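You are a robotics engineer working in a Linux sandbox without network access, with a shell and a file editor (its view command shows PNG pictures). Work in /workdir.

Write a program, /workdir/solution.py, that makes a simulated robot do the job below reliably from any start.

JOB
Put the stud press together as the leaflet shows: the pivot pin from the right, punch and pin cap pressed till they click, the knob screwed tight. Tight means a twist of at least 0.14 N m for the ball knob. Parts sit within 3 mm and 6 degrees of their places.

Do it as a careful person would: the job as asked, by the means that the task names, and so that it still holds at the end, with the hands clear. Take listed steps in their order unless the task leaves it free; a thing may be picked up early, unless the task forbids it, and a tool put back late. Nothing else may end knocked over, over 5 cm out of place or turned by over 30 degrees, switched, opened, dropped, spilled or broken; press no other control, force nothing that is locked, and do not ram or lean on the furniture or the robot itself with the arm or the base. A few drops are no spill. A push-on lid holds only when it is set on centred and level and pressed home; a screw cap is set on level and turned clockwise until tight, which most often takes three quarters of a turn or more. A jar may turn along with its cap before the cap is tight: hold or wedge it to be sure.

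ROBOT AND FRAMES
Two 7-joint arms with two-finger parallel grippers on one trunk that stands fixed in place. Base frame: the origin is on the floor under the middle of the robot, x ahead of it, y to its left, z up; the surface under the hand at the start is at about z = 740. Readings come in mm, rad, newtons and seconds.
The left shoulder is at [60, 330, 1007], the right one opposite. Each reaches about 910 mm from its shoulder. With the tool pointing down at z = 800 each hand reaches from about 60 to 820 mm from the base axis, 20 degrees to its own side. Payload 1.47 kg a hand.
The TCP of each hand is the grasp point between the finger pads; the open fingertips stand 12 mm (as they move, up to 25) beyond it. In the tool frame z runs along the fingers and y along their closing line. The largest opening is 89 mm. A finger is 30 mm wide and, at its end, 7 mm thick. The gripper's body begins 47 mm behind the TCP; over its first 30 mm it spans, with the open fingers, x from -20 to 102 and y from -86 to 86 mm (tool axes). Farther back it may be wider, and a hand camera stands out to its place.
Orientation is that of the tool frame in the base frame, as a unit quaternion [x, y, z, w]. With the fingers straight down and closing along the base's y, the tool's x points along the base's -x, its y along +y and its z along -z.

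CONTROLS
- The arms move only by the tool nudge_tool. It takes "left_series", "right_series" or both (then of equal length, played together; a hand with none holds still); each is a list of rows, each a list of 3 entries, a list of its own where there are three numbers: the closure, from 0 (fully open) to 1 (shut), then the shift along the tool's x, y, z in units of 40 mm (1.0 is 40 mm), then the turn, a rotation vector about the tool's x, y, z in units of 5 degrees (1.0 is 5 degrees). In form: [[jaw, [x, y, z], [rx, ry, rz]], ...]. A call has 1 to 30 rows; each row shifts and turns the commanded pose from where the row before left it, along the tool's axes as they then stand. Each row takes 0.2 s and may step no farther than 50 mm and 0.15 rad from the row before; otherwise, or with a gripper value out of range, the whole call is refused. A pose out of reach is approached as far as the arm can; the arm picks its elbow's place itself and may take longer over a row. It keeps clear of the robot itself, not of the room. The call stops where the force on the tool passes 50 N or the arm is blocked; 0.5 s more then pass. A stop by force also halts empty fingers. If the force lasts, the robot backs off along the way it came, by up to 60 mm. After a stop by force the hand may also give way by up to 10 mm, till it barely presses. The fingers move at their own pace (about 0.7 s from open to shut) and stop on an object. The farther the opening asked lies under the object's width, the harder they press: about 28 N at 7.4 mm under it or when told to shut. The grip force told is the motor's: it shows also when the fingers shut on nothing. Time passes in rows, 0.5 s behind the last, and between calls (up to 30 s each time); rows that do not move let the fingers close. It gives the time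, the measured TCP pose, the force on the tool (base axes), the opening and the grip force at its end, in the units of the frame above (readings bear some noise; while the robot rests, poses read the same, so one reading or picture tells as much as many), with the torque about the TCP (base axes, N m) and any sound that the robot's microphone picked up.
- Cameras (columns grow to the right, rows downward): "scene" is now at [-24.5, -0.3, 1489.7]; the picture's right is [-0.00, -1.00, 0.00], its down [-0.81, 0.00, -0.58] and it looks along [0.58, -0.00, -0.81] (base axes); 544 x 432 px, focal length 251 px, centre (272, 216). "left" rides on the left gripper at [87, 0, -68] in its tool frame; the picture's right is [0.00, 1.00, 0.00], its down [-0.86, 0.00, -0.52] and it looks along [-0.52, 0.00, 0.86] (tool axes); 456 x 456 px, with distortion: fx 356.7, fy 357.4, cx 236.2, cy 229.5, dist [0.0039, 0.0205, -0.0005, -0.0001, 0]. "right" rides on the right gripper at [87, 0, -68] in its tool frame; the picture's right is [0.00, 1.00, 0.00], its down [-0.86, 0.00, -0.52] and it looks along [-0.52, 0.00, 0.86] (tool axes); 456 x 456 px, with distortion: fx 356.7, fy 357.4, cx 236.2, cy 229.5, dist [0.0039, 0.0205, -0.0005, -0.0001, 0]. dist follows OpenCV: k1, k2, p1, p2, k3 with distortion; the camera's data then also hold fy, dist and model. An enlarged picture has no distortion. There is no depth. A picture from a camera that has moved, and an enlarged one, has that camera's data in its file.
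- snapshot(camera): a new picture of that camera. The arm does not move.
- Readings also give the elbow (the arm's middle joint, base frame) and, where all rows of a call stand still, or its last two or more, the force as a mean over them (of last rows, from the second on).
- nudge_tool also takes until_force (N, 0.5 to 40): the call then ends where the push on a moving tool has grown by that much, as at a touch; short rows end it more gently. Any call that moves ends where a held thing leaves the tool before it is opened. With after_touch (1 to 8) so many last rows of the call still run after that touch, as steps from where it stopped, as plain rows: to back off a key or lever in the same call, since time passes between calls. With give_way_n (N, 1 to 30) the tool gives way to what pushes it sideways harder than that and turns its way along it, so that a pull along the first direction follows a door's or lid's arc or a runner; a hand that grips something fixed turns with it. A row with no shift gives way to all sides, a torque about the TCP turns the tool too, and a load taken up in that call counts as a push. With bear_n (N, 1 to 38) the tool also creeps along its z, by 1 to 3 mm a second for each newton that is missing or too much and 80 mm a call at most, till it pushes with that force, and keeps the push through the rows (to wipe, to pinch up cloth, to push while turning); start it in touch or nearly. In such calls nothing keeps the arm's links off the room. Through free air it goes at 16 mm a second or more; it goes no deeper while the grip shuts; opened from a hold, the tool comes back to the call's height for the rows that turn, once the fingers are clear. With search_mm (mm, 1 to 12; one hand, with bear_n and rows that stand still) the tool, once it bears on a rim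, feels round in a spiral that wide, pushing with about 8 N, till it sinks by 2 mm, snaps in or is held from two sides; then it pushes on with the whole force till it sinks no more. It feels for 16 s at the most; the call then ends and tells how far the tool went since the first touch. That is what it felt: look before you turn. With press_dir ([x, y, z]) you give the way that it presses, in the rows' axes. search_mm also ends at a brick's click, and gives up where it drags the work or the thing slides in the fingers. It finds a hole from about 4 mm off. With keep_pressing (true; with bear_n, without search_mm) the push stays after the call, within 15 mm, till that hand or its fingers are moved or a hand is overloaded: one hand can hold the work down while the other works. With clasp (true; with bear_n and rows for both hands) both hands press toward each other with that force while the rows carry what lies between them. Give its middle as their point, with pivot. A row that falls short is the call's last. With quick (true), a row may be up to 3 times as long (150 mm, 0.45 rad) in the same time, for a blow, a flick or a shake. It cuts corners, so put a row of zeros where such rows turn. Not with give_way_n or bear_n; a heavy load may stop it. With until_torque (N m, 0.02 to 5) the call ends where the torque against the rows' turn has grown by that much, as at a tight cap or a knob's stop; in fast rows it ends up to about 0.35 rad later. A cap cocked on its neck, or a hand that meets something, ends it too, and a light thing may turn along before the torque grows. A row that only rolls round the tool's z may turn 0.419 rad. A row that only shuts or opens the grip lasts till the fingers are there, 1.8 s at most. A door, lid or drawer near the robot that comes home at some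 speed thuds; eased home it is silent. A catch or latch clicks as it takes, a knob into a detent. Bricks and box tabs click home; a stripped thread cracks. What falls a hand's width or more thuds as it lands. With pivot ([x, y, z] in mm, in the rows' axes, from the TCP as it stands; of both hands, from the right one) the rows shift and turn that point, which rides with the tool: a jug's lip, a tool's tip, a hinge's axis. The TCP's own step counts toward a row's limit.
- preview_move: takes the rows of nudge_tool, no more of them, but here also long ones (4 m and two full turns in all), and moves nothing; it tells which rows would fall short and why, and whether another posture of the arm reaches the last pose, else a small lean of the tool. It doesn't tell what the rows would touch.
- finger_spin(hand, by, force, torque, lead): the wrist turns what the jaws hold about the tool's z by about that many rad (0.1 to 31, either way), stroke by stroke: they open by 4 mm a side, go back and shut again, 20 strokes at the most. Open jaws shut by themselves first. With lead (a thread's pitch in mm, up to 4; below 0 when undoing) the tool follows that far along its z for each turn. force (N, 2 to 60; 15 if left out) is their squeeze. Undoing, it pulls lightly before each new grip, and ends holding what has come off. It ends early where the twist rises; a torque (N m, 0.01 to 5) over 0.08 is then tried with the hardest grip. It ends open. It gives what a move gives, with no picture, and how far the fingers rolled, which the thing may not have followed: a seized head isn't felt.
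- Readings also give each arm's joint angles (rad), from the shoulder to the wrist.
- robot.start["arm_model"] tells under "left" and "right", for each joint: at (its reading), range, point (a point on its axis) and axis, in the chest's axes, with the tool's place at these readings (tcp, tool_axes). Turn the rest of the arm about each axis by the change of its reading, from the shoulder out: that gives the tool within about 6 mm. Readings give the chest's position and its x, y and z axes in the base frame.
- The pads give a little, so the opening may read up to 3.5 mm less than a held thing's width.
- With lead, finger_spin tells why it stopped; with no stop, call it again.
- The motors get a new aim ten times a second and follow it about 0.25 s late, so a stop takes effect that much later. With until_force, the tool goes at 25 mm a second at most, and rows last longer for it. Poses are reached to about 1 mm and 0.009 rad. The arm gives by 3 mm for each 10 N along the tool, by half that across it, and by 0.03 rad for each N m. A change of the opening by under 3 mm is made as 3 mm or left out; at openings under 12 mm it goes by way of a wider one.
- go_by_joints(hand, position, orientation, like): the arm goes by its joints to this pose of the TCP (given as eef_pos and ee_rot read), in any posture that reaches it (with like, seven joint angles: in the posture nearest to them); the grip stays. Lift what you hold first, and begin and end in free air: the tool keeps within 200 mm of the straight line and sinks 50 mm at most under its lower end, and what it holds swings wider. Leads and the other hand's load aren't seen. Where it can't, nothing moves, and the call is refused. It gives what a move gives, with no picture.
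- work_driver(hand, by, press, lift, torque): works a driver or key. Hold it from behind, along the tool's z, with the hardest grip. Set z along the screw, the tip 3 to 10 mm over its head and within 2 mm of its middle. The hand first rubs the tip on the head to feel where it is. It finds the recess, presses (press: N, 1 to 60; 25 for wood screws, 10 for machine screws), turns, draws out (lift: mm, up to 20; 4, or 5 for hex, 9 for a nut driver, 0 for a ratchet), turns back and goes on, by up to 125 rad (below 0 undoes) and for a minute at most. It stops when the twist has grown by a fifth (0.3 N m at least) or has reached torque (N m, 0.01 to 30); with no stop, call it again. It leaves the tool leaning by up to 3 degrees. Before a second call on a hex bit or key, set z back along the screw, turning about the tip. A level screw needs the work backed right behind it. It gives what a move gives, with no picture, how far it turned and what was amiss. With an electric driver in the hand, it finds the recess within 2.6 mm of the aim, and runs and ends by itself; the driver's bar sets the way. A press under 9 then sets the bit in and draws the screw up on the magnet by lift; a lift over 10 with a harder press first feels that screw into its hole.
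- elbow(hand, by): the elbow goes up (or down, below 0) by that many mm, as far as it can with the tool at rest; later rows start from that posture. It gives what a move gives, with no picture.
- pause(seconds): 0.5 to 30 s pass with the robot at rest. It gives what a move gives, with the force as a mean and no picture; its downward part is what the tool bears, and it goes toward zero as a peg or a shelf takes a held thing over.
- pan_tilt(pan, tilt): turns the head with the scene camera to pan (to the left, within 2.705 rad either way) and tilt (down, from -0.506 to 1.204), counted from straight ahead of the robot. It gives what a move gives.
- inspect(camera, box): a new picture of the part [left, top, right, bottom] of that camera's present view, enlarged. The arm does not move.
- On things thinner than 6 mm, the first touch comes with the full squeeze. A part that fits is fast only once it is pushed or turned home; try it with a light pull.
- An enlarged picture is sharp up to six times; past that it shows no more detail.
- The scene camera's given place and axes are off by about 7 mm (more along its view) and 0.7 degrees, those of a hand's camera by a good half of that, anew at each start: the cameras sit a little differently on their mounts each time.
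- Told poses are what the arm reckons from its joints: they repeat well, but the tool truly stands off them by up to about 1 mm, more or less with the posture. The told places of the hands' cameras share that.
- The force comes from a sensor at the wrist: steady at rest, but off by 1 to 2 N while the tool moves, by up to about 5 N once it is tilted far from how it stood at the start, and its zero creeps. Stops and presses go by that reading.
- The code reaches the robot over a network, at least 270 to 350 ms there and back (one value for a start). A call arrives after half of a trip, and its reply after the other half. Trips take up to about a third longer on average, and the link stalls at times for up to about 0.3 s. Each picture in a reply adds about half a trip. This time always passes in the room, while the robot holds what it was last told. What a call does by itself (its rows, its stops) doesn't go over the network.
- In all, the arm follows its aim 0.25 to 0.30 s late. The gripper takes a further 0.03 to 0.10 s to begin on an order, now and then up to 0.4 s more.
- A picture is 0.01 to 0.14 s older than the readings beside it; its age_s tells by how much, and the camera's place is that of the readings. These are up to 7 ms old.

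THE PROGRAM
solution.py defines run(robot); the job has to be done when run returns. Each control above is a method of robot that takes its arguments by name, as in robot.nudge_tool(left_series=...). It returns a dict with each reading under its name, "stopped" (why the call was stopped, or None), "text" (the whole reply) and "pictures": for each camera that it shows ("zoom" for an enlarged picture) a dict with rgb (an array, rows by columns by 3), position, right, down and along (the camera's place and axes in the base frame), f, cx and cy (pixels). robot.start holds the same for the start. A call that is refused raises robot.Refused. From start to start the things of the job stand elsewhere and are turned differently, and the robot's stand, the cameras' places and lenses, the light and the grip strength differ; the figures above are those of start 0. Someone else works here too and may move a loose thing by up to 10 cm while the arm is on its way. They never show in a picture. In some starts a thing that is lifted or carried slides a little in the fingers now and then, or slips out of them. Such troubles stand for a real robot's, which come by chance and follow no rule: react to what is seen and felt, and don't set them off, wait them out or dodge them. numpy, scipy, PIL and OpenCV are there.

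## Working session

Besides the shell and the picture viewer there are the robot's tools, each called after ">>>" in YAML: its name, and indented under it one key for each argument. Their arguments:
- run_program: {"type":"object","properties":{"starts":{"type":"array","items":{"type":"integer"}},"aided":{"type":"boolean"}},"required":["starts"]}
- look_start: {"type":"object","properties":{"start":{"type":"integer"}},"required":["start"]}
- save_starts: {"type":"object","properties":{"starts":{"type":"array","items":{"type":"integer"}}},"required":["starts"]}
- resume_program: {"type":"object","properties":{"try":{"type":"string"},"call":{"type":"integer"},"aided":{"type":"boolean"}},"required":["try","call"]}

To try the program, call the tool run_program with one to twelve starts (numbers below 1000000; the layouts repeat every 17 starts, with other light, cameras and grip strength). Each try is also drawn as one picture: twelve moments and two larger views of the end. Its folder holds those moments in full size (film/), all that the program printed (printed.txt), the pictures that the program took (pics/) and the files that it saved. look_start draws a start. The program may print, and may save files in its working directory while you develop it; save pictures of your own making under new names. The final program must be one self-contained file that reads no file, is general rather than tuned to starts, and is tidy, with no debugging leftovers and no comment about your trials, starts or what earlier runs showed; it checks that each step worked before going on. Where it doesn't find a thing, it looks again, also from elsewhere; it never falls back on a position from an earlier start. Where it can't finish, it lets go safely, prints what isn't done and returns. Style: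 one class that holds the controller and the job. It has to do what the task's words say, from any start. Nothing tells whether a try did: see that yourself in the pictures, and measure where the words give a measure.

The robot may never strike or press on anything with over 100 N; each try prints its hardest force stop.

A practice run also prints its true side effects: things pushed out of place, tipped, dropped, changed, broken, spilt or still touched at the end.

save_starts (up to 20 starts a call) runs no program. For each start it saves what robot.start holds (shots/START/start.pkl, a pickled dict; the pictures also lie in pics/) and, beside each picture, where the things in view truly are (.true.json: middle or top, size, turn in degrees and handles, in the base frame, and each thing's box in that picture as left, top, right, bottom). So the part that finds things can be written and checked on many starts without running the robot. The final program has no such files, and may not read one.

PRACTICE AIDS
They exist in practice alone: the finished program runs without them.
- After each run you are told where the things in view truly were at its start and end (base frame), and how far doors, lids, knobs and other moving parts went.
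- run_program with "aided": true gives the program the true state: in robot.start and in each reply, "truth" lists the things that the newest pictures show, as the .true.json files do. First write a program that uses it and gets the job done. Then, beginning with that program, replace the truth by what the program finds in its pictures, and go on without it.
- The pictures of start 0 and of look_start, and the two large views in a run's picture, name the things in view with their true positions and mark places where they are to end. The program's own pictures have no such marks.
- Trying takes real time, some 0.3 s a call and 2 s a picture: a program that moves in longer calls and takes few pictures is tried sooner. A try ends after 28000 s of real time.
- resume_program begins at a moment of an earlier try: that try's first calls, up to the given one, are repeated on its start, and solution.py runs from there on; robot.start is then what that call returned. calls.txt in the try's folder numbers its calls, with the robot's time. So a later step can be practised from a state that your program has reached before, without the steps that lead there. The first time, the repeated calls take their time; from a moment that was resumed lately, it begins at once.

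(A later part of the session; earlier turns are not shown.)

View /tmp/m.png

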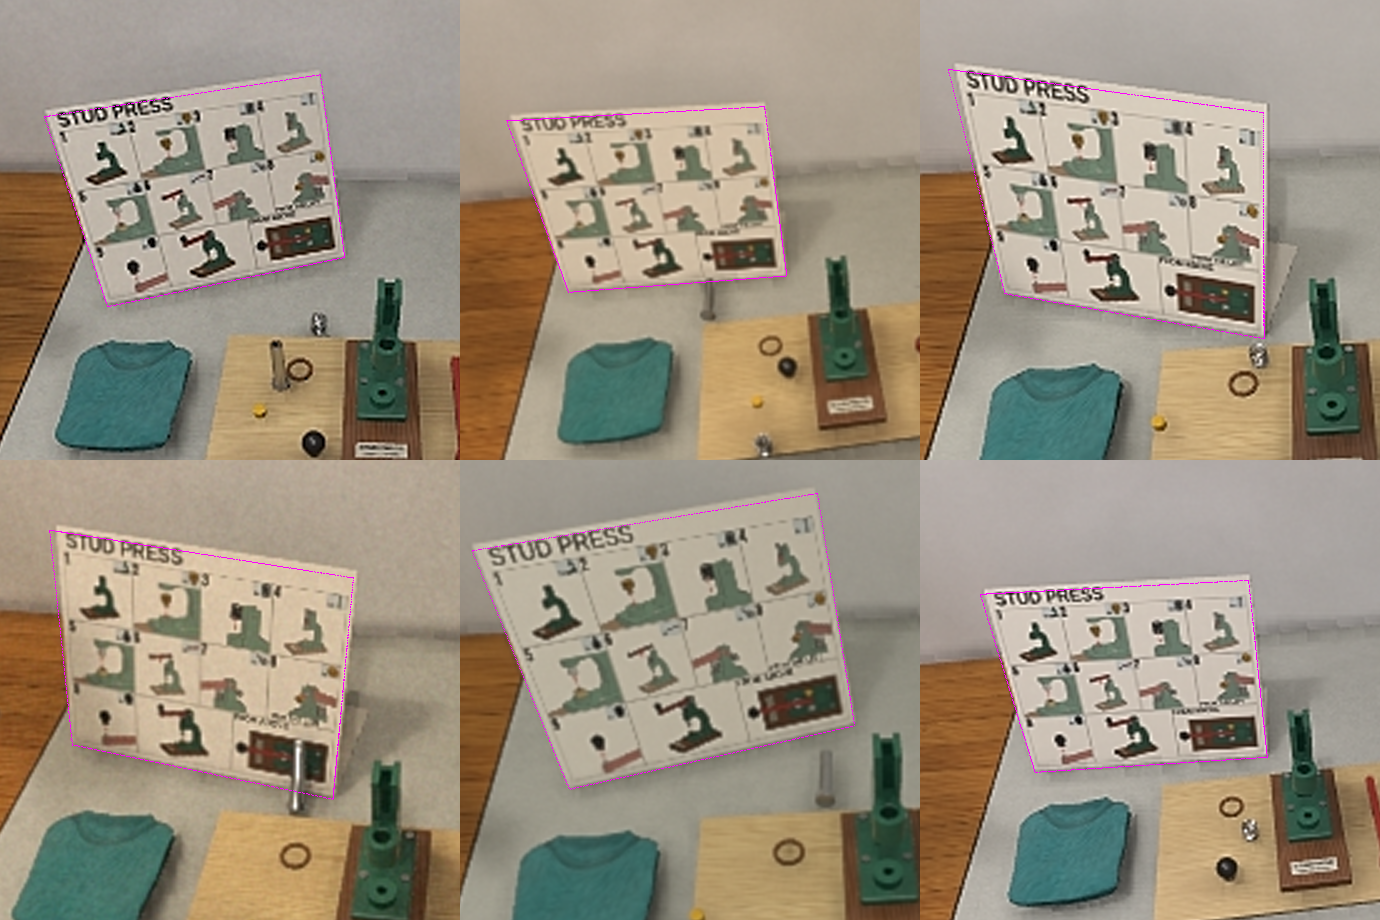

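```bash
cd /workdir && ls && wc -l src/*.py dev/*
```

```text
__pycache__
dev
m1.png
m2.png
pics
runs
shots
solution.py
src
start0
tools_list.py
  353 src/a_geom.py
  300 src/b_arm.py
  180 src/c_eye.py
  100 src/d_job.py
   44 dev/ba.py
    3 dev/build.sh
   48 dev/devbase.py
   32 dev/e1.py
   40 dev/e2.py
   17 dev/e3.py
   18 dev/fake.py
   41 dev/fit1.py
   22 dev/fit2.py
   27 dev/fit3.py
   33 dev/kin.py
   19 dev/last.sh
   60 dev/lib.py
    7 dev/meas.py
   14 dev/mont.py
   45 dev/offl.py
  107 dev/vis0.py
    1 dev/x1.npy
 1511 total
```

```bash
cd /workdir && cat src/a_geom.py
```

```text
"""Assembles the stud press from its leaflet with two arms.

Lengths are in mm.  Everything is planned in the station frame: its origin lies on the board's
top under the ram's axis, x points from the lever's knob to the fork, y to the left, z up.
A part's own z axis is the way in which it is pushed home.
"""
import collections
import itertools

import cv2
import numpy as np
from numpy.linalg import inv, norm
from scipy.optimize import least_squares
from scipy.spatial.transform import Rotation


# ---------------------------------------------------------------- geometry

def pose(at=(0, 0, 0), turn=(0, 0, 0)):
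    """A 4x4 pose from a position and a rotation vector in degrees, or a stack of such poses."""
    out = np.zeros(np.broadcast_shapes(np.shape(at), np.shape(turn))[:-1] + (4, 4))
    out[..., :3, :3] = Rotation.from_rotvec(np.radians(turn)).as_matrix()
    out[..., :3, 3], out[..., 3, 3] = at, 1
    return out


def carry(frame, points):
    """Points moved by one pose, or by each pose of a stack."""
    return points @ np.swapaxes(frame[..., :3, :3], -1, -2) + (
        frame[:3, 3] if frame.ndim == 2 else frame[:, None, :3, 3])


def unit(vector):
    return np.asarray(vector, float) / np.maximum(norm(vector, axis=-1, keepdims=True), 1e-9)


def angle(a, b):
    """The angle between two directions, in degrees."""
    return np.degrees(np.arccos(np.clip(unit(a) @ unit(b), -1, 1)))


def box(x, y, z, frame=np.eye(4), fillet=0.0):
    ends = np.array([x, y, z], float)
    return 'box', frame @ pose(ends.mean(1)), np.r_[abs(ends[:, 1] - ends[:, 0]) / 2, fillet]


def lathe(profile, frame=np.eye(4)):
    """A body of revolution about z; its profile lists (z, radius) with z rising on the outside."""
    return 'lathe', frame, np.array(profile, float)


def moved(things, frame):
    return [(kind, frame @ at, data) for kind, at, data in things]


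def solids(shapes, frame=np.eye(4)):
    """Shapes as boxes and cylinders: (kind, pose, half sizes)."""
    out = []
    for kind, at, data in shapes:
        if kind == 'box':
            out.append((kind, frame @ at, data[:3]))
            continue
        for (z0, r0), (z1, r1) in zip(data, data[1:]):
            if z1 > z0 and min(r0, r1) > 0:
                middle = frame @ at
                middle[:3, 3] += middle[:3, 2] * (z0 + z1) / 2
                out.append(('cylinder', middle, np.array([min(r0, r1)] * 2 + [(z1 - z0) / 2])))
    return out


def distance(points, things, far=80.0):
    """The signed distance of each point from the nearest solid, up to far."""
    flat = points.reshape(-1, 3).astype(np.float32)
    out = np.full(len(flat), far, np.float32)
    low, high = flat.min(0) - far, flat.max(0) + far
    for kind, at, half in things:
        reach = abs(at[:3, :3]) @ half
        if (at[:3, 3] + reach < low).any() or (at[:3, 3] - reach > high).any():
            continue
        at = at.astype(np.float32)
        x, y, z = abs(at[:3, :3].T @ flat.T - (at[:3, 3] @ at[:3, :3])[:, None])
        if kind == 'ball':
            np.minimum(out, np.sqrt(x * x + y * y + z * z) - float(half[0]), out=out)
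            continue
        if kind == 'cylinder':
            x = np.sqrt(x * x + y * y)
            y = np.full_like(x, -far)
        x, y, z = x - float(half[0]), y - float(half[1]), z - float(half[2])
        outside = np.sqrt(np.maximum(x, 0) ** 2 + np.maximum(y, 0) ** 2 + np.maximum(z, 0) ** 2)
        np.minimum(out, outside + np.minimum(np.maximum(np.maximum(x, y), z), 0), out=out)
    return out.reshape(points.shape[:-1])


def skin(things, step):
    """Points on the surfaces of solids, about step apart."""
    out = []
    for kind, at, half in things:
        axes = [np.linspace(-h, h, int(2 * h / step) + 2) for h in half]
        if kind == 'box':
            grid = np.stack(np.meshgrid(*axes), -1).reshape(-1, 3)
            grid = grid[np.isclose(abs(grid), half).any(1)]
        else:
            round_ = np.linspace(0, 2 * np.pi, max(8, int(6.3 * half[0] / step)), endpoint=False)
            grid = np.array([[half[0] * np.cos(a), half[0] * np.sin(a), z] for a in round_ for z in axes[2]])
        out.append(carry(at, grid))
    return np.vstack(out)


def hidden(points, eye, things, shrink=0.3):
    """Which points a solid hides from the eye."""
    out = np.zeros(len(points), bool)
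    for kind, at, half in things:
        start = (points - at[:3, 3]) @ at[:3, :3]
        ray = (eye - at[:3, 3]) @ at[:3, :3] - start + 1e-7
        size = half - np.minimum(shrink, half / 2)
        near, far = np.sort([(-size - start) / ray, (size - start) / ray], axis=0)
        if kind != 'box':
            n = 2 if kind == 'cylinder' else 3
            a, b = (ray[:, :n] ** 2).sum(1), (start[:, :n] * ray[:, :n]).sum(1)
            root = np.sqrt(np.maximum(b * b - a * ((start[:, :n] ** 2).sum(1) - size[0] ** 2), 0))
            near[:, :n], far[:, :n] = ((-b - root) / a)[:, None], ((-b + root) / a)[:, None]
        out |= np.maximum(near.max(1), 0) < np.minimum(far.min(1), 1)
    return out


def outline(shapes, eye, step):
    """Points and tangents of the edges and silhouettes that the shapes show to the eye."""
    points, tangents = [np.zeros((0, 3))], [np.zeros((0, 3))]

    def line(at, a, b):
        count = int(norm(b - a) / step + 0.7)
        share = (np.arange(count)[:, None] + 0.5) / max(count, 1)
        points.append(carry(at, a + share * (b - a)))
        tangents.append(np.tile(at[:3, :3] @ unit(b - a), (count, 1)))

    for kind, at, data in shapes:
        local = (eye - at[:3, 3]) @ at[:3, :3]
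        if kind == 'box':
            core, fillet = data[:3] - data[3], data[3]
            for axis, one, two in itertools.product(range(3), (-1, 1), (-1, 1)):
                sign, along = np.roll([0, one, two], axis), np.eye(3)[axis]
                facing = (sign * local > data[:3]).sum()
                if facing:
                    out = unit(sign if facing == 2 else np.cross(along, local - sign * core))
                    middle = sign * core + out * np.sign(out @ sign) * fillet
                    line(at, middle - along * core, middle + along * core)
            continue
        slopes = unit(np.diff(data, axis=0))
        for i, (z, r) in enumerate(data):
            faces = slopes[max(i - 1, 0):i + 1]
            turn = np.linspace(0, 2 * np.pi, int(6.3 * r / step), endpoint=False)
            out = np.c_[np.cos(turn), np.sin(turn), 0 * turn]
            rim = out * r + [0, 0, z]
            front = [((out * dz - [0, 0, dr]) * (local - rim)).sum(1) > 0 for dz, dr in faces]
            smooth = len(faces) == 2 and faces[0] @ faces[1] > 0.9
            seen = front[0] ^ front[-1] if smooth else front[0] | front[-1]
            points.append(carry(at, rim[seen]))
            tangents.append(np.c_[-out[:, 1], out[:, 0], 0 * turn][seen] @ at[:3, :3].T)
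        for (z0, r0), (z1, r1) in zip(data, data[1:]):
            if z1 - z0 > 2:
                cosine = (r0 + (r1 - r0) / (z1 - z0) * (local[2] - z0)) / max(norm(local[:2]), 1e-6)
                for side in (-1, 1) if abs(cosine) < 1 else ():
                    turn = np.arctan2(local[1], local[0]) + side * np.arccos(cosine)
                    out = np.array([np.cos(turn), np.sin(turn), 0])
                    line(at, out * r0 + [0, 0, z0], out * r1 + [0, 0, z1])
    points, tangents = np.vstack(points), np.vstack(tangents)
    seen = ~hidden(points, eye, solids(shapes), 1.2)
    return points[seen], tangents[seen]


def fingertip(width):
    """How far the fingertips stand beyond the TCP at this opening."""
    return np.sqrt(55 ** 2 - (width / 2 - 9) ** 2) - 30.3


def gripper(width):
    """The two pads, and the rest of the hand, in the tool frame."""
    tip, half = fingertip(width), width / 2
    pads, rest = [], [
        box((-21, 25), (-52, 52), (-85, -46)), box((-38, 38), (-52, 52), (-165, -85)),
        box((-54, -28), (-21, 21), (-118, -80)), box((70, 109), (-13, 13), (-100, -60)),
        box((38, 88), (-6, 6), (-128, -85))]
    knuckle = 51 + 0.39 * width
    for s in (-1, 1):
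        pads.append(box((-15.5, 15.5), (s * half, s * (half + 6.5)), (tip - 39, tip)))
        rest += [box((-8, 8), (s * (half + 6.5), s * (half + 13)), (tip - 39, tip - 7)),
                 box((-14, 14), (s * half, s * (half + 19)), (-48, tip - 39)),
                 box((-7, 7), (s * (half + 19), s * knuckle), (-50 - 0.35 * width, tip - 54))]
    return pads, rest


def pointing(at, along, camera):
    """A tool pose from the fingers' direction and the side on which the camera is to ride."""
    out, across = pose(at), unit(np.cross(along, camera))
    out[:3, :3] = np.c_[np.cross(across, unit(along)), across, unit(along)]
    return out


def grasp(tilt, x, z, along=0.0):
    """A part's pose in the tool frame: the point along its axis lies at x, z between the pads."""
    return pose((x, 0, z), (0, tilt, 0)) @ pose((0, 0, -along))


# ---------------------------------------------------------------- pictures

class Picture:
    """One undistorted picture with its camera's data and the maps that are derived from it."""

    def __init__(self, camera, data, arms):
        self.camera, self.arms = camera, arms
        self.told = pose(data['position'])
        self.told[:3, :3] = Rotation.from_matrix(np.c_[data['right'], data['down'], data['along']]).as_matrix()
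        self.f, self.centre = float(data['f']), np.array([data['cx'], data['cy']], np.float32) - 0.5
        self.rgb = cv2.GaussianBlur(np.array(data['rgb'], np.float32), (0, 0), 0.8) + 2
        self.image = np.sqrt(self.rgb * (120 / np.median(self.rgb))) * 16
        self.size = np.array(self.rgb.shape[1::-1])
        self.maps = {}

    def project(self, points):
        return points[..., :2] / np.maximum(points[..., 2:], 1) * self.f + self.centre

    def inside(self, pixels, margin=0):
        return ((pixels > margin) & (pixels < self.size - 1 - margin)).all(-1)

    def sample(self, values, pixels):
        """A map's values at some pixels; the map's border stands for all that lies outside."""
        x, y = (np.clip(pixels[..., i] + 0.5, 0, self.size[i] - 1).astype(np.int32) for i in (0, 1))
        return values.reshape((-1,) + values.shape[2:]).take(y * self.size[0] + x, axis=0)

    def edges(self, blur):
        """The edges' directions as doubled angles, spread over about blur pixels."""
        blur = 1.5 ** round(np.log(np.clip(blur, 0.7, 25)) / np.log(1.5))
        if 'edges' not in self.maps:
            x, y = (cv2.Sobel(self.image, -1, i, 1 - i, scale=1 / 8) for i in (1, 0))
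            xx, yy, xy = (x * x).sum(2), (y * y).sum(2), (x * y).sum(2)
            self.maps['edges'] = np.dstack([yy - xx, -2 * xy]) / (cv2.dilate(xx + yy, np.ones((3, 3))) + 25)[..., None]
        if blur not in self.maps:
            near, wide = (cv2.GaussianBlur(self.maps['edges'], (0, 0), blur * k) for k in (1, 3))
            spread = (near - 0.6 * wide) * 1.3 * np.hypot(1, blur)
            spread /= np.maximum(norm(spread, axis=2, keepdims=True), 1)
            spread[[0, -1]] = spread[:, [0, -1]] = 0
            self.maps[blur] = spread.astype(np.float32)
        return self.maps[blur]

    def tint(self, colour):
        """How much each pixel looks like a colour, from 0 to 1."""
        if colour not in self.maps:
            r, g, b = np.log(self.rgb / np.median(self.rgb)).transpose(2, 0, 1)
            sign = {'red': np.minimum(r - g, r - b) - 0.65, 'green': np.minimum(g - r - 0.2, g - b),
                    'yellow': np.minimum(g - b - 0.8, g - r + 0.75), 'white': np.minimum(b + 0.3, b - r + 0.5),
                    'black': np.minimum(-0.7 - np.maximum(r, g), 0.45 - abs(r - g)), 'steel': 1 + 0 * r}[colour]
            self.maps[colour] = cv2.GaussianBlur(np.clip(sign * 3 + 0.5, 0, 1), (0, 0), 1.5)
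        return self.maps[colour]

    def nearest_edges(self, pixels, normals, reach):
        """How far along its normal each pixel lies from an edge, and how clear that edge is."""
        steps = np.arange(-reach - 1, reach + 1.1, 0.5)
        profile = 0
        for aside in (-2, 0, 2):
            at = pixels[:, None] + normals[:, None] * steps[:, None] + normals[:, None, ::-1] * [aside, -aside]
            profile += cv2.remap(self.image, at.astype(np.float32), None, cv2.INTER_CUBIC,
                                 borderMode=cv2.BORDER_REPLICATE) / 3
        slope = norm(profile[:, 2:] - profile[:, :-2], axis=2)
        before, here, after, steps = slope[:, :-2], slope[:, 1:-1], slope[:, 2:], steps[2:-2]
        peaks = (here >= before) * (here > after) * np.minimum(here, 12)
        best = np.arange(len(pixels)), (peaks * np.exp(-1.4 * (steps / reach) ** 2)).argmax(1)
        bend = np.minimum(before - 2 * here + after, -1e-6)
        return steps[best[1]] + np.clip(0.25 * (before - after)[best] / bend[best], -0.5, 0.5), peaks[best] / 12


# ---------------------------------------------------------------- the press and its parts

UP, DOWN = np.array([0.0, 0.0, 1.0]), (180, 0, 0)
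TABLE, PLINTH, HOLDER = -9.0, 21.0, 41.2
PIVOT, LEVER_ARM, CHEEK = np.array([37.8, 0.0, 204.9]), 165.0, 14.6
CAMERA = pose((87, 0, -68), (0, -31.16, 0)) @ pose(turn=(0, 0, 90))

FRAME = [
    lathe([(36.7, 17.9), (52.1, 17.9), (52.1, 5.8)]),
    lathe([(121.8, 0), (121.8, 17.9), (158.5, 17.9), (158.5, 10.8)]),
    box((21.7, 55.7), (6.1, CHEEK), (157.5, 217.4), fillet=1.2),
    box((21.7, 55.7), (-CHEEK, -6.1), (157.5, 217.4), fillet=1.2),
    lathe([(CHEEK, 4.1), (CHEEK, 0)], pose(PIVOT, (90, 0, 0))),
    lathe([(CHEEK, 4.1), (CHEEK, 0)], pose(PIVOT, (-90, 0, 0)))]
BOARD = [box((-45, 115), (-211, -179), (0, HOLDER), fillet=0.5),
         box((-135, 144.7), (-244.4, 244.4), (TABLE, 0), fillet=1.8)]
CASTING = [
    box((-105, 125), (-55.2, 55.2), (0, PLINTH), fillet=4.5), box((-28, 110), (-37, 37), (PLINTH, 36.7)),
    box((14, 62), (-14, 14), (123, 157)), box((55, 88), (-14, 14), (100, 146)),
    box((62, 103), (-14, 14), (36, 112)), box((52, 62), (-14, 14), (36, 46)),
    box((29.7, 55.7), (-6.1, 6.1), (157, 194.2)), box((48.7, 55.7), (-6.1, 6.1), (194.2, 210))]
RING = [lathe([(0, 18.5), (4.3, 18.5), (4.3, 13.3)], pose((77.8, 122.6, 0)))]
LEAFLET = [box((0, 1), (-210, 210), (0, 297), pose((-96, 0, 0), (0, 26.8, 0))), box((-50, 97), (-210, 210), (0, 80)),
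           box((0, 80), (-210, 210), (80, 180))]
BENCH = [box((-260, 700), (-1500, 1500), (-100, TABLE))]
NEIGHBOURS = [
    box((-185, 285), (-522, -268), (TABLE, 32)), box((-170, 270), (-505, -290), (TABLE, 62)),
    box((-90, 125), (282, 478), (TABLE, 36)), box((20, 200), (-800, -560), (TABLE, 90)),
    box((230, 700), (-1200, -520), (TABLE, 280))]

SHAPES = {
    'die': [lathe([(-12.3, 0), (-12.3, 11), (-11.3, 12), (0, 12), (0, 5), (11, 5), (12, 4), (12, 0)])],
    'spring': [lathe([(-26, 11), (-26, 13), (0, 13), (0, 11)])],
    'ram': [lathe([(-10, 0), (-10, 13), (-9, 14), (0, 14), (0, 9.5), (84.5, 9.5), (86, 8), (86, 4.4)])],
    'punch': [lathe([(-14, 0), (-10.8, 8.8), (0, 8.8), (0, 3.5), (10, 3.5), (11, 2.5), (11, 0)])],
    'lever': [box((-6, LEVER_ARM - 10), (-6, 6), (-10, 10)),
              lathe([(-22, 0), (-22, 3), (-21, 4), (-10, 4), (-10, 11), (-9, 12), (10, 12), (10, 0)],
                    pose((LEVER_ARM, 0, 0)))],
    'pin': [lathe([(-13.3, 0), (-13.3, 9), (-12.3, 10), (0, 10), (0, 4), (30, 4), (30, 3), (40, 3), (40, 0)])],
    'cap': [lathe([(-15, 0), (-15, 7), (-13, 9), (0, 9), (0, 3.5)])],
    'knob': [lathe([(-22 - 17 * np.cos(a), 17 * np.sin(a)) for a in np.radians(range(0, 141, 20))]
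                   + [(0, 11), (0, 4)])]}
SOCKETS = {'die': pose((-20, -195, HOLDER), DOWN), 'punch': pose((35, -195, HOLDER), DOWN),
           'pin': pose((90, -195, HOLDER), DOWN)}
GOALS = {
    'die': pose((0, 0, 52.3), DOWN), 'spring': pose((0, 0, 158.4), DOWN), 'ram': pose((0, 0, 184.4), DOWN),
    'punch': pose((0, 0, 98.4)), 'lever': pose(PIVOT, (0, 180, 0)),
    'pin': pose(PIVOT - [0, CHEEK, 0], (-90, 0, 0)), 'cap': pose(PIVOT + [0, CHEEK, 0], (90, 0, 0)),
    'knob': pose(PIVOT + [-LEVER_ARM, 0, 10], DOWN)}
HOVER = {'die': 17, 'spring': 10, 'ram': 92, 'punch': 0, 'lever': 30, 'pin': 46, 'cap': 16, 'knob': 18}
SPARE = 20
# Grips as (the part's pose in the tool frame, its width there).  A part can be fitted from a grip
# on its head; a grip on its stem serves to pass it to the other hand the right way round.
HEAD_GRIPS = {
    'die': [(grasp(-70, -20.2, 16), 24), (grasp(-80, -18.7, 15), 24), (grasp(-90, -17, 14.5), 24)],
    'spring': [(grasp(0, 0, 32), 26), (grasp(-90, -18, 14), 26), (grasp(90, 18, 14), 26)],
    'ram': [(grasp(0, 0, 25.5), 28)],
    'punch': [(grasp(90, 16.7, 17.5), 17.6), (grasp(100, 16.7, 15), 17.6), (grasp(0, 0, 26.5), 17.6)],
    'lever': [(pose((-90, 0, 17)), 12), (pose((90, 0, 17), (0, 0, 180)), 12),
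              (pose((-90, 0, 20), (90, 0, 0)), 20), (pose((-90, 0, 20), (-90, 0, 0)), 20)],
    'pin': [(grasp(0, 0, 26.5), 20), (grasp(-90, -17.5, 16.5), 20), (grasp(90, 17.5, 16.5), 20)],
    'cap': [(grasp(0, 0, 27), 18), (grasp(0, 0, 31.5), 18), (grasp(-90, -17.5, 17.5), 18), (grasp(90, 17.5, 17.5), 18)],
    'knob': [(grasp(0, 0, 15, -22), 34)]}
STEM_GRIPS = {
    'die': [(grasp(180, 0, 26.5), 10)],
    'ram': [(grasp(180, 0, 0, 86), 19), (grasp(-90, 0, 16, 36), 19), (grasp(90, 0, 16, 36), 19)],
    'punch': [(grasp(180, 0, 26.5), 7)],
    'pin': [(grasp(180, 0, 0, 40), 8)],
    'cap': [(grasp(180, 0, 18.5), 18)]}

# What the eye goes by: shapes, colour, points that have this colour, and the tilts at which a thing rests.
LOOKS = {
    'press': (FRAME + BOARD + CASTING[:1] + RING, 'green', [(0, 0, 140), (20, 0, 36), (40, 10, 180)], [0]),
    'leaflet': (LEAFLET[:1], 'white', [(-78, y, 10) for y in (-200, -100, 0, 100, 200)], [0]),
    'lever': (SHAPES['lever'], 'red', [(x, 0, 0) for x in (10, 60, 110, 150)], [180, 90, -90]),
    'knob': (SHAPES['knob'], 'black', [(0, 0, -22)], [180, 107]),
    'cap': (SHAPES['cap'], 'yellow', [(5, 0, -8), (0, 5, -8), (0, -5, -8)], [180, 0, 90]),
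    'ram': (SHAPES['ram'], 'steel', [(0, 0, 38)], [0, 93, 65, 45, 180]),
    'spring': (SHAPES['spring'], 'steel', [(0, 0, -13)], [180, 90]),
    'die': (SHAPES['die'], 'yellow', [(0, 0, -6)], [0, 90, 120]),
    'punch': (SHAPES['punch'], 'black', [(0, 0, -6)], [90, 115]),
    'pin': (SHAPES['pin'], 'steel', [(0, 0, -6)], [0, 100])}
ROUND = [name for name in SHAPES if name != 'lever']
```

```bash
cd /workdir && cat src/b_arm.py
```

```text
Plan = collections.namedtuple('Plan', 'cost path posture')


class Setback(Exception):
    """A step didn't work out."""


class StudPress:
    """The controller of the two arms and the assembly job."""

    def __init__(self, robot):
        self.robot = robot
        self.read = dict(robot.start)
        self.hands = ('left', 'right')
        self.rng = np.random.default_rng(1)
        self.jaw = dict.fromkeys(self.hands, 0.0)
        self.aim = {}       # the commanded tool poses in the base frame, where they are known
        self.station = {}   # the station's pose as each arm or camera reckons it
        self.mount = {camera: np.eye(4) for camera in self.hands + ('scene',)}
        self.sightings = {camera: [] for camera in self.mount}
        self.parts = {}     # the poses of the parts that no hand holds
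        self.held = {}      # hand: (part, its pose in the tool frame)
        self.leaflet = []
        self.views = []     # pictures in which the loose parts still lie as they do now
        self.templates = {}
        self.done = []

    # ------------------------------------------------------------ readings

    def call(self, control, **arguments):
        reply = getattr(self.robot, control)(**arguments)
        self.read.update(reply)
        return reply

    def other(self, hand):
        return 'left' if hand == 'right' else 'right'

    def joints(self, hand):
        return np.array(self.read[hand + '_joint angles'], float)

    def width(self, hand):
        return float(self.read[hand + '_grip_width'])

    def force(self, hand):
        return np.array(self.read[hand + '_ft_force']) @ self.station[hand][:3, :3]

    def tool(self, hand):
        told = np.eye(4)
        told[:3, :3] = Rotation.from_quat(self.read[hand + '_ee_rot']).as_matrix()
        told[:3, 3] = self.read[hand + '_eef_pos']
        return inv(self.station[hand]) @ told

    # ------------------------------------------------------------ kinematics

    def forward(self, hand, postures):
        """The tool's pose, and a point and the axis of each joint, for each posture."""
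        model = self.robot.start['arm_model'][hand]
        chest = np.eye(4)
        chest[:3, :3], chest[:3, 3] = np.transpose(self.robot.start['chest axes']), self.robot.start['chest position']
        link = np.tile(inv(self.station[hand]) @ chest, (len(postures), 1, 1))
        points, axes = [], []
        for turn, point, axis in zip((postures - model['at']).T, np.array(model['point']), unit(model['axis'])):
            points.append(link[:, :3, :3] @ point + link[:, :3, 3])
            axes.append(link[:, :3, :3] @ axis)
            cross, turn = np.cross(np.eye(3), axis), turn[:, None, None]
            joint = np.tile(np.eye(4), (len(postures), 1, 1))
            joint[:, :3, :3] += np.sin(turn) * cross + (1 - np.cos(turn)) * (cross @ cross)
            joint[:, :3, 3] = point - joint[:, :3, :3] @ point
            link = link @ joint
        tool = np.eye(4)
        tool[:3, :3], tool[:3, 3] = np.transpose(model['tool_axes']), model['tcp']
        return link @ tool, np.stack(points, 1), np.stack(axes, 1)

    def limits(self, hand):
        """Joint ranges that leave room for short straight moves and keep the arm off itself."""
        low, high = np.transpose(self.robot.start['arm_model'][hand]['range'])
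        return low + [0.3, 0.3, 0.3, 0.4, 0.3, 0.35, 0.3], high - [0.3, 0.3, 0.3, 0.3, 0.3, 0.55, 0.3]

    def inverse(self, hand, targets, postures, rounds=30):
        """Postures near the given ones for these tool poses, and how freely each moves (0: missed)."""
        low, high = self.limits(hand)
        for _ in range(rounds):
            tools, points, axes = self.forward(hand, postures)
            turn = Rotation.from_matrix(targets[..., :3, :3] @ tools[:, :3, :3].transpose(0, 2, 1)).as_rotvec()
            error = np.c_[(targets[..., :3, 3] - tools[:, :3, 3]) / 300, turn]
            jacobian = np.concatenate([np.cross(axes, tools[:, None, :3, 3] - points) / 300, axes], 2)
            square = jacobian.transpose(0, 2, 1) @ jacobian
            step = (jacobian @ np.linalg.solve(square + 1e-3 * np.eye(6), error[..., None]))[..., 0]
            step *= np.minimum(1, 0.6 / np.maximum(abs(step).max(1, keepdims=True), 1e-9))
            postures = np.clip(postures + step, low, high)
        return postures, np.sqrt(abs(np.linalg.eigvalsh(square)[:, 0])) * (norm(error, axis=1) < 4e-3)

    # ------------------------------------------------------------ clearances

    def links(self, hand, postures):
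        """Balls that cover the arm from the shoulder to the flange, and the tool's pose."""
        tools, points, axes = self.forward(hand, postures)
        shoulder, upper, elbow, wrist, flange = (points[:, i] for i in (1, 2, 3, 5, 6))
        forearm = axes[:, 4] * ((wrist - elbow) * axes[:, 4]).sum(1, keepdims=True)
        back = tools[:, :3, 2]
        balls = [shoulder + (upper - shoulder) * s for s in (0.55, 0.8, 1)] + [elbow]
        balls += [wrist - forearm * s for s in (0.9, 0.75, 0.6, 0.45, 0.3, 0.15, 0)]
        balls += [wrist + axes[:, 5] * 30, wrist - axes[:, 5] * 30, flange - back * 90, flange - back * 45]
        return np.stack(balls, 1), np.array([70.0] * 4 + [55] * 7 + [50, 50, 52, 46]), tools

    def body(self, hand, posture=None):
        """An arm with its hand, as solids: as it stands, or in the given posture."""
        balls, radii, tools = self.links(hand, (self.joints(hand) if posture is None else posture)[None])
        tool = self.tool(hand) if posture is None else tools[0]
        out = [('ball', pose(at), np.full(3, radius)) for at, radius in zip(balls[0], radii)]
        return out + solids(sum(gripper(self.width(hand)), []), tool)

    def place(self, name):
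        """A part's pose, wherever it is."""
        for hand, (held, grip) in self.held.items():
            if held == name:
                return self.tool(hand) @ grip
        return self.parts[name]

    def fixtures(self, without=()):
        """The press, the board and the parts on them, as solids."""
        out = solids(FRAME + BOARD + CASTING + RING)
        for name, at in self.parts.items():
            if name not in without:
                out += solids(SHAPES[name], at)
        return out

    def room(self, hand, without=(), alone=False):
        """All that this hand has to keep off."""
        trunk = [lathe([(700, 70), (1010, 70)], pose((60, y, 0))) for y in (-330, 330)]
        trunk += [lathe([(700, 50), (1550, 50)], pose((-40, 0, 0))), box((-200, 150), (-450, 450), (600, 760))]
        out = self.fixtures(without) + solids(BENCH + NEIGHBOURS + self.leaflet) + solids(trunk, inv(self.station[hand]))
        if not alone:
            out += self.body(self.other(hand))
            name = self.held.get(self.other(hand), [None])[0]
            if name and name not in without:
                out += solids(SHAPES[name], self.place(name))
        return out

    def hand_gap(self, tools, width, things, step=9):
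        """The hand's clearance at each tool pose; all but the pads count as 3 mm bigger."""
        pads, rest = gripper(width)
        pads, rest = skin(solids(pads), step * 0.7), np.vstack([skin(solids(rest[:5]), step * 2.2),
                                                               skin(solids(rest[5:]), step * 1.3)])
        return np.minimum(distance(carry(tools, pads), things, 40).min(1),
                          distance(carry(tools, rest), things, 43).min(1) - 3)

    def arm_gap(self, hand, postures, things):
        balls, radii, _ = self.links(hand, postures)
        return (distance(balls, things, 130) - radii).min(1)

    def travel_gap(self, hand, postures, things):
        """The least clearance of the arm, the hand and its load in each posture."""
        tools = self.forward(hand, postures)[0]
        gap = np.minimum(self.arm_gap(hand, postures, things), self.hand_gap(tools, self.width(hand), things, 15))
        if hand in self.held:
            name, grip = self.held[hand]
            gap = np.minimum(gap, distance(carry(tools, skin(solids(SHAPES[name], grip), 10)), things, 40).min(1))
        return gap

    # ------------------------------------------------------------ planning

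    def postures(self, hand, paths, things, seeds=20):
        """For each path of tool poses the best posture at its start and a cost (inf: none will do)."""
        paths = np.array(paths)
        now = self.joints(hand)
        low, high = self.limits(hand)
        starts = np.array([0.6, -0.1, -0.3, 1.9, 0, 1.2, 0]) + self.rng.uniform(-1, 1, (seeds, 7)) * [
            1.4, 0.8, 1.3, 0.4, 2.4, 0.8, 2.6]
        starts[0] = now
        which = np.repeat(np.arange(len(paths)), seeds)
        found, cost, first = np.tile(starts, (len(paths), 1)), np.zeros(len(which)), None
        for k in range(paths.shape[1]):
            before = found
            found, ease = self.inverse(hand, paths[which, k], before, 10 if k else 30)
            gap = self.arm_gap(hand, found, things)
            spare = np.minimum(found - low, high - found)
            cost += (np.maximum(0.35 - spare, 0).sum(1) * 3 + np.maximum(0.22 - ease, 0) * 12
                     + np.maximum(40 - gap, 0) / 30) / paths.shape[1]
            if k == 0:
                first = found
                cost += norm(found - now, axis=1) * 0.12 + np.maximum(abs(found[:, 2]) - 1.4, 0)
            good = (ease > 0.07) & (gap > 8) & ((abs(found - before).max(1) < 0.8) | (k == 0))
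            found, cost, first, which = found[good], cost[good], first[good], which[good]
            if not len(which):
                break
        best = [(np.inf, None)] * len(paths)
        for i in np.argsort(-cost):
            best[which[i]] = cost[i], first[i]
        return best

    def route(self, hand, goal):
        """Postures that lead to the goal posture through free air, joined by straight joint moves."""
        things, start = self.room(hand), self.joints(hand)
        ends = np.array([start, goal])
        end_gaps, end_tools = self.travel_gap(hand, ends, things), self.forward(hand, ends)[0]

        def free(a, b):
            way = np.linspace(a, b, int(norm(b - a) / 0.06) + 3)
            off = norm(way[:, None] - ends, axis=2)
            need = np.minimum(25, (end_gaps - 1.5 + 25 * off).min(1))
            return all((self.travel_gap(hand, way[k::3], things) > need[k::3]).all() for k in (1, 2, 0))

        if free(start, goal):
            return [goal]
        trees = [[[start]], [[goal]]]
        for tree, tool in zip(trees, end_tools):
            for shift in (UP * 70, UP * 160, UP * 260, -tool[:3, 2] * 90, UP * 120 - tool[:3, 2] * 120):
                raised = self.inverse(hand, pose(shift) @ tool, tree[0][0][None], 12)[0][0]
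                if free(tree[0][0], raised):
                    tree.append([tree[0][0], raised])
        for a, b in sorted(itertools.product(*trees), key=lambda ab: sum(
                norm(np.diff(ab[0] + ab[1][::-1], axis=0), axis=1))):
            if free(a[-1], b[-1]):
                return a[1:] + b[::-1]
        vias = start + (goal - start) * self.rng.uniform(0, 1, (240, 1)) + self.rng.normal(0, 0.55, (240, 7))
        vias = np.clip(vias, *self.limits(hand))
        vias = vias[self.travel_gap(hand, vias, things) > 35]
        for via in sorted(vias, key=lambda q: norm(q - ends, axis=1).sum())[:70]:
            links = []
            for tree in trees:
                links.append(next((branch for branch in tree[::-1] if free(branch[-1], via)), None))
                if links[-1] is None:
                    break
            else:
                return links[0][1:] + [via] + links[1][::-1]
        raise Setback(f'no free way for the {hand} arm')

    # ------------------------------------------------------------ moving

    def swing(self, hand, posture, target=None, splits=3):
        """One straight joint move; a long or refused one is halved."""
        start = self.joints(hand)
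        if abs(posture - start).max() < 1.5:
            told = self.station[hand] @ (self.forward(hand, posture[None])[0][0] if target is None else target)
            try:
                reply = self.call('go_by_joints', hand=hand, position=told[:3, 3].tolist(), like=posture.tolist(),
                                  orientation=Rotation.from_matrix(told[:3, :3]).as_quat().tolist())
            except self.robot.Refused:
                splits -= 1
                if splits <= 0:
                    raise Setback(f'the {hand} arm refuses its way')
            else:
                self.aim[hand] = None if reply['stopped'] else told
                self.check_hold(hand)
                if reply['stopped']:
                    raise Setback(f"the {hand} arm was stopped: {reply['stopped']}")
                return
        self.swing(hand, (start + posture) / 2, None, splits)
        self.swing(hand, posture, target, splits)

    def travel(self, hand, target, posture=None):
        """Takes the tool through free air to a pose."""
        if posture is None:
            posture = self.postures(hand, [[target]], self.room(hand), 60)[0][1]
            if posture is None:
                raise Setback(f'a pose is out of reach of the {hand} arm')
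        way = self.route(hand, posture)
        for via in way[:-1]:
            self.swing(hand, via)
        self.swing(hand, posture, target)

    def nudge(self, hand, rows, **options):
        reply = self.call('nudge_tool', **{hand + '_series': rows}, **options)
        if reply['stopped'] or 'bear_n' in options or 'give_way_n' in options:
            self.aim[hand] = None
        self.check_hold(hand)
        return reply

    def slide(self, hand, target, step=20, **options):
        """Moves the tool straight to a pose; tells whether it got there unstopped."""
        start = self.tool(hand) if self.aim.get(hand) is None else inv(self.station[hand]) @ self.aim[hand]
        move = inv(start) @ target
        turn = Rotation.from_matrix(move[:3, :3]).as_rotvec(degrees=True)
        count = min(30, int(max(norm(move[:3, 3]) / step, norm(turn) / 5)) + 1)
        rows = [[self.jaw[hand], (move[:3, 3] @ pose(turn=turn * i / count)[:3, :3] / count / 40).tolist(),
                 (turn / count / 5).tolist()] for i in range(count)]
        self.aim[hand] = self.station[hand] @ target
        return not self.nudge(hand, rows, **options)['stopped']

    def stay(self, hand, count=1, **options):
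        """Rows that don't move."""
        return self.nudge(hand, [[self.jaw[hand], [0, 0, 0], [0, 0, 0]]] * count, **options)

    def check_hold(self, hand):
        if hand in self.held and self.width(hand) < 3:
            raise Setback(f'the {self.held.pop(hand)[0]} slipped out')

    def open_to(self, hand, width):
        self.jaw[hand] = float(np.clip(1 - width / 89, 0, 1))
        return self.stay(hand)

    def park(self, hand):
        """Takes a hand out of the other one's way."""
        side = 1 if hand == 'left' else -1
        target = inv(self.station[hand]) @ pose((340, side * 420, 1120), (0, 180, 0))
        if norm(self.tool(hand)[:3, 3] - target[:3, 3]) > 20:
            self.travel(hand, target)
```

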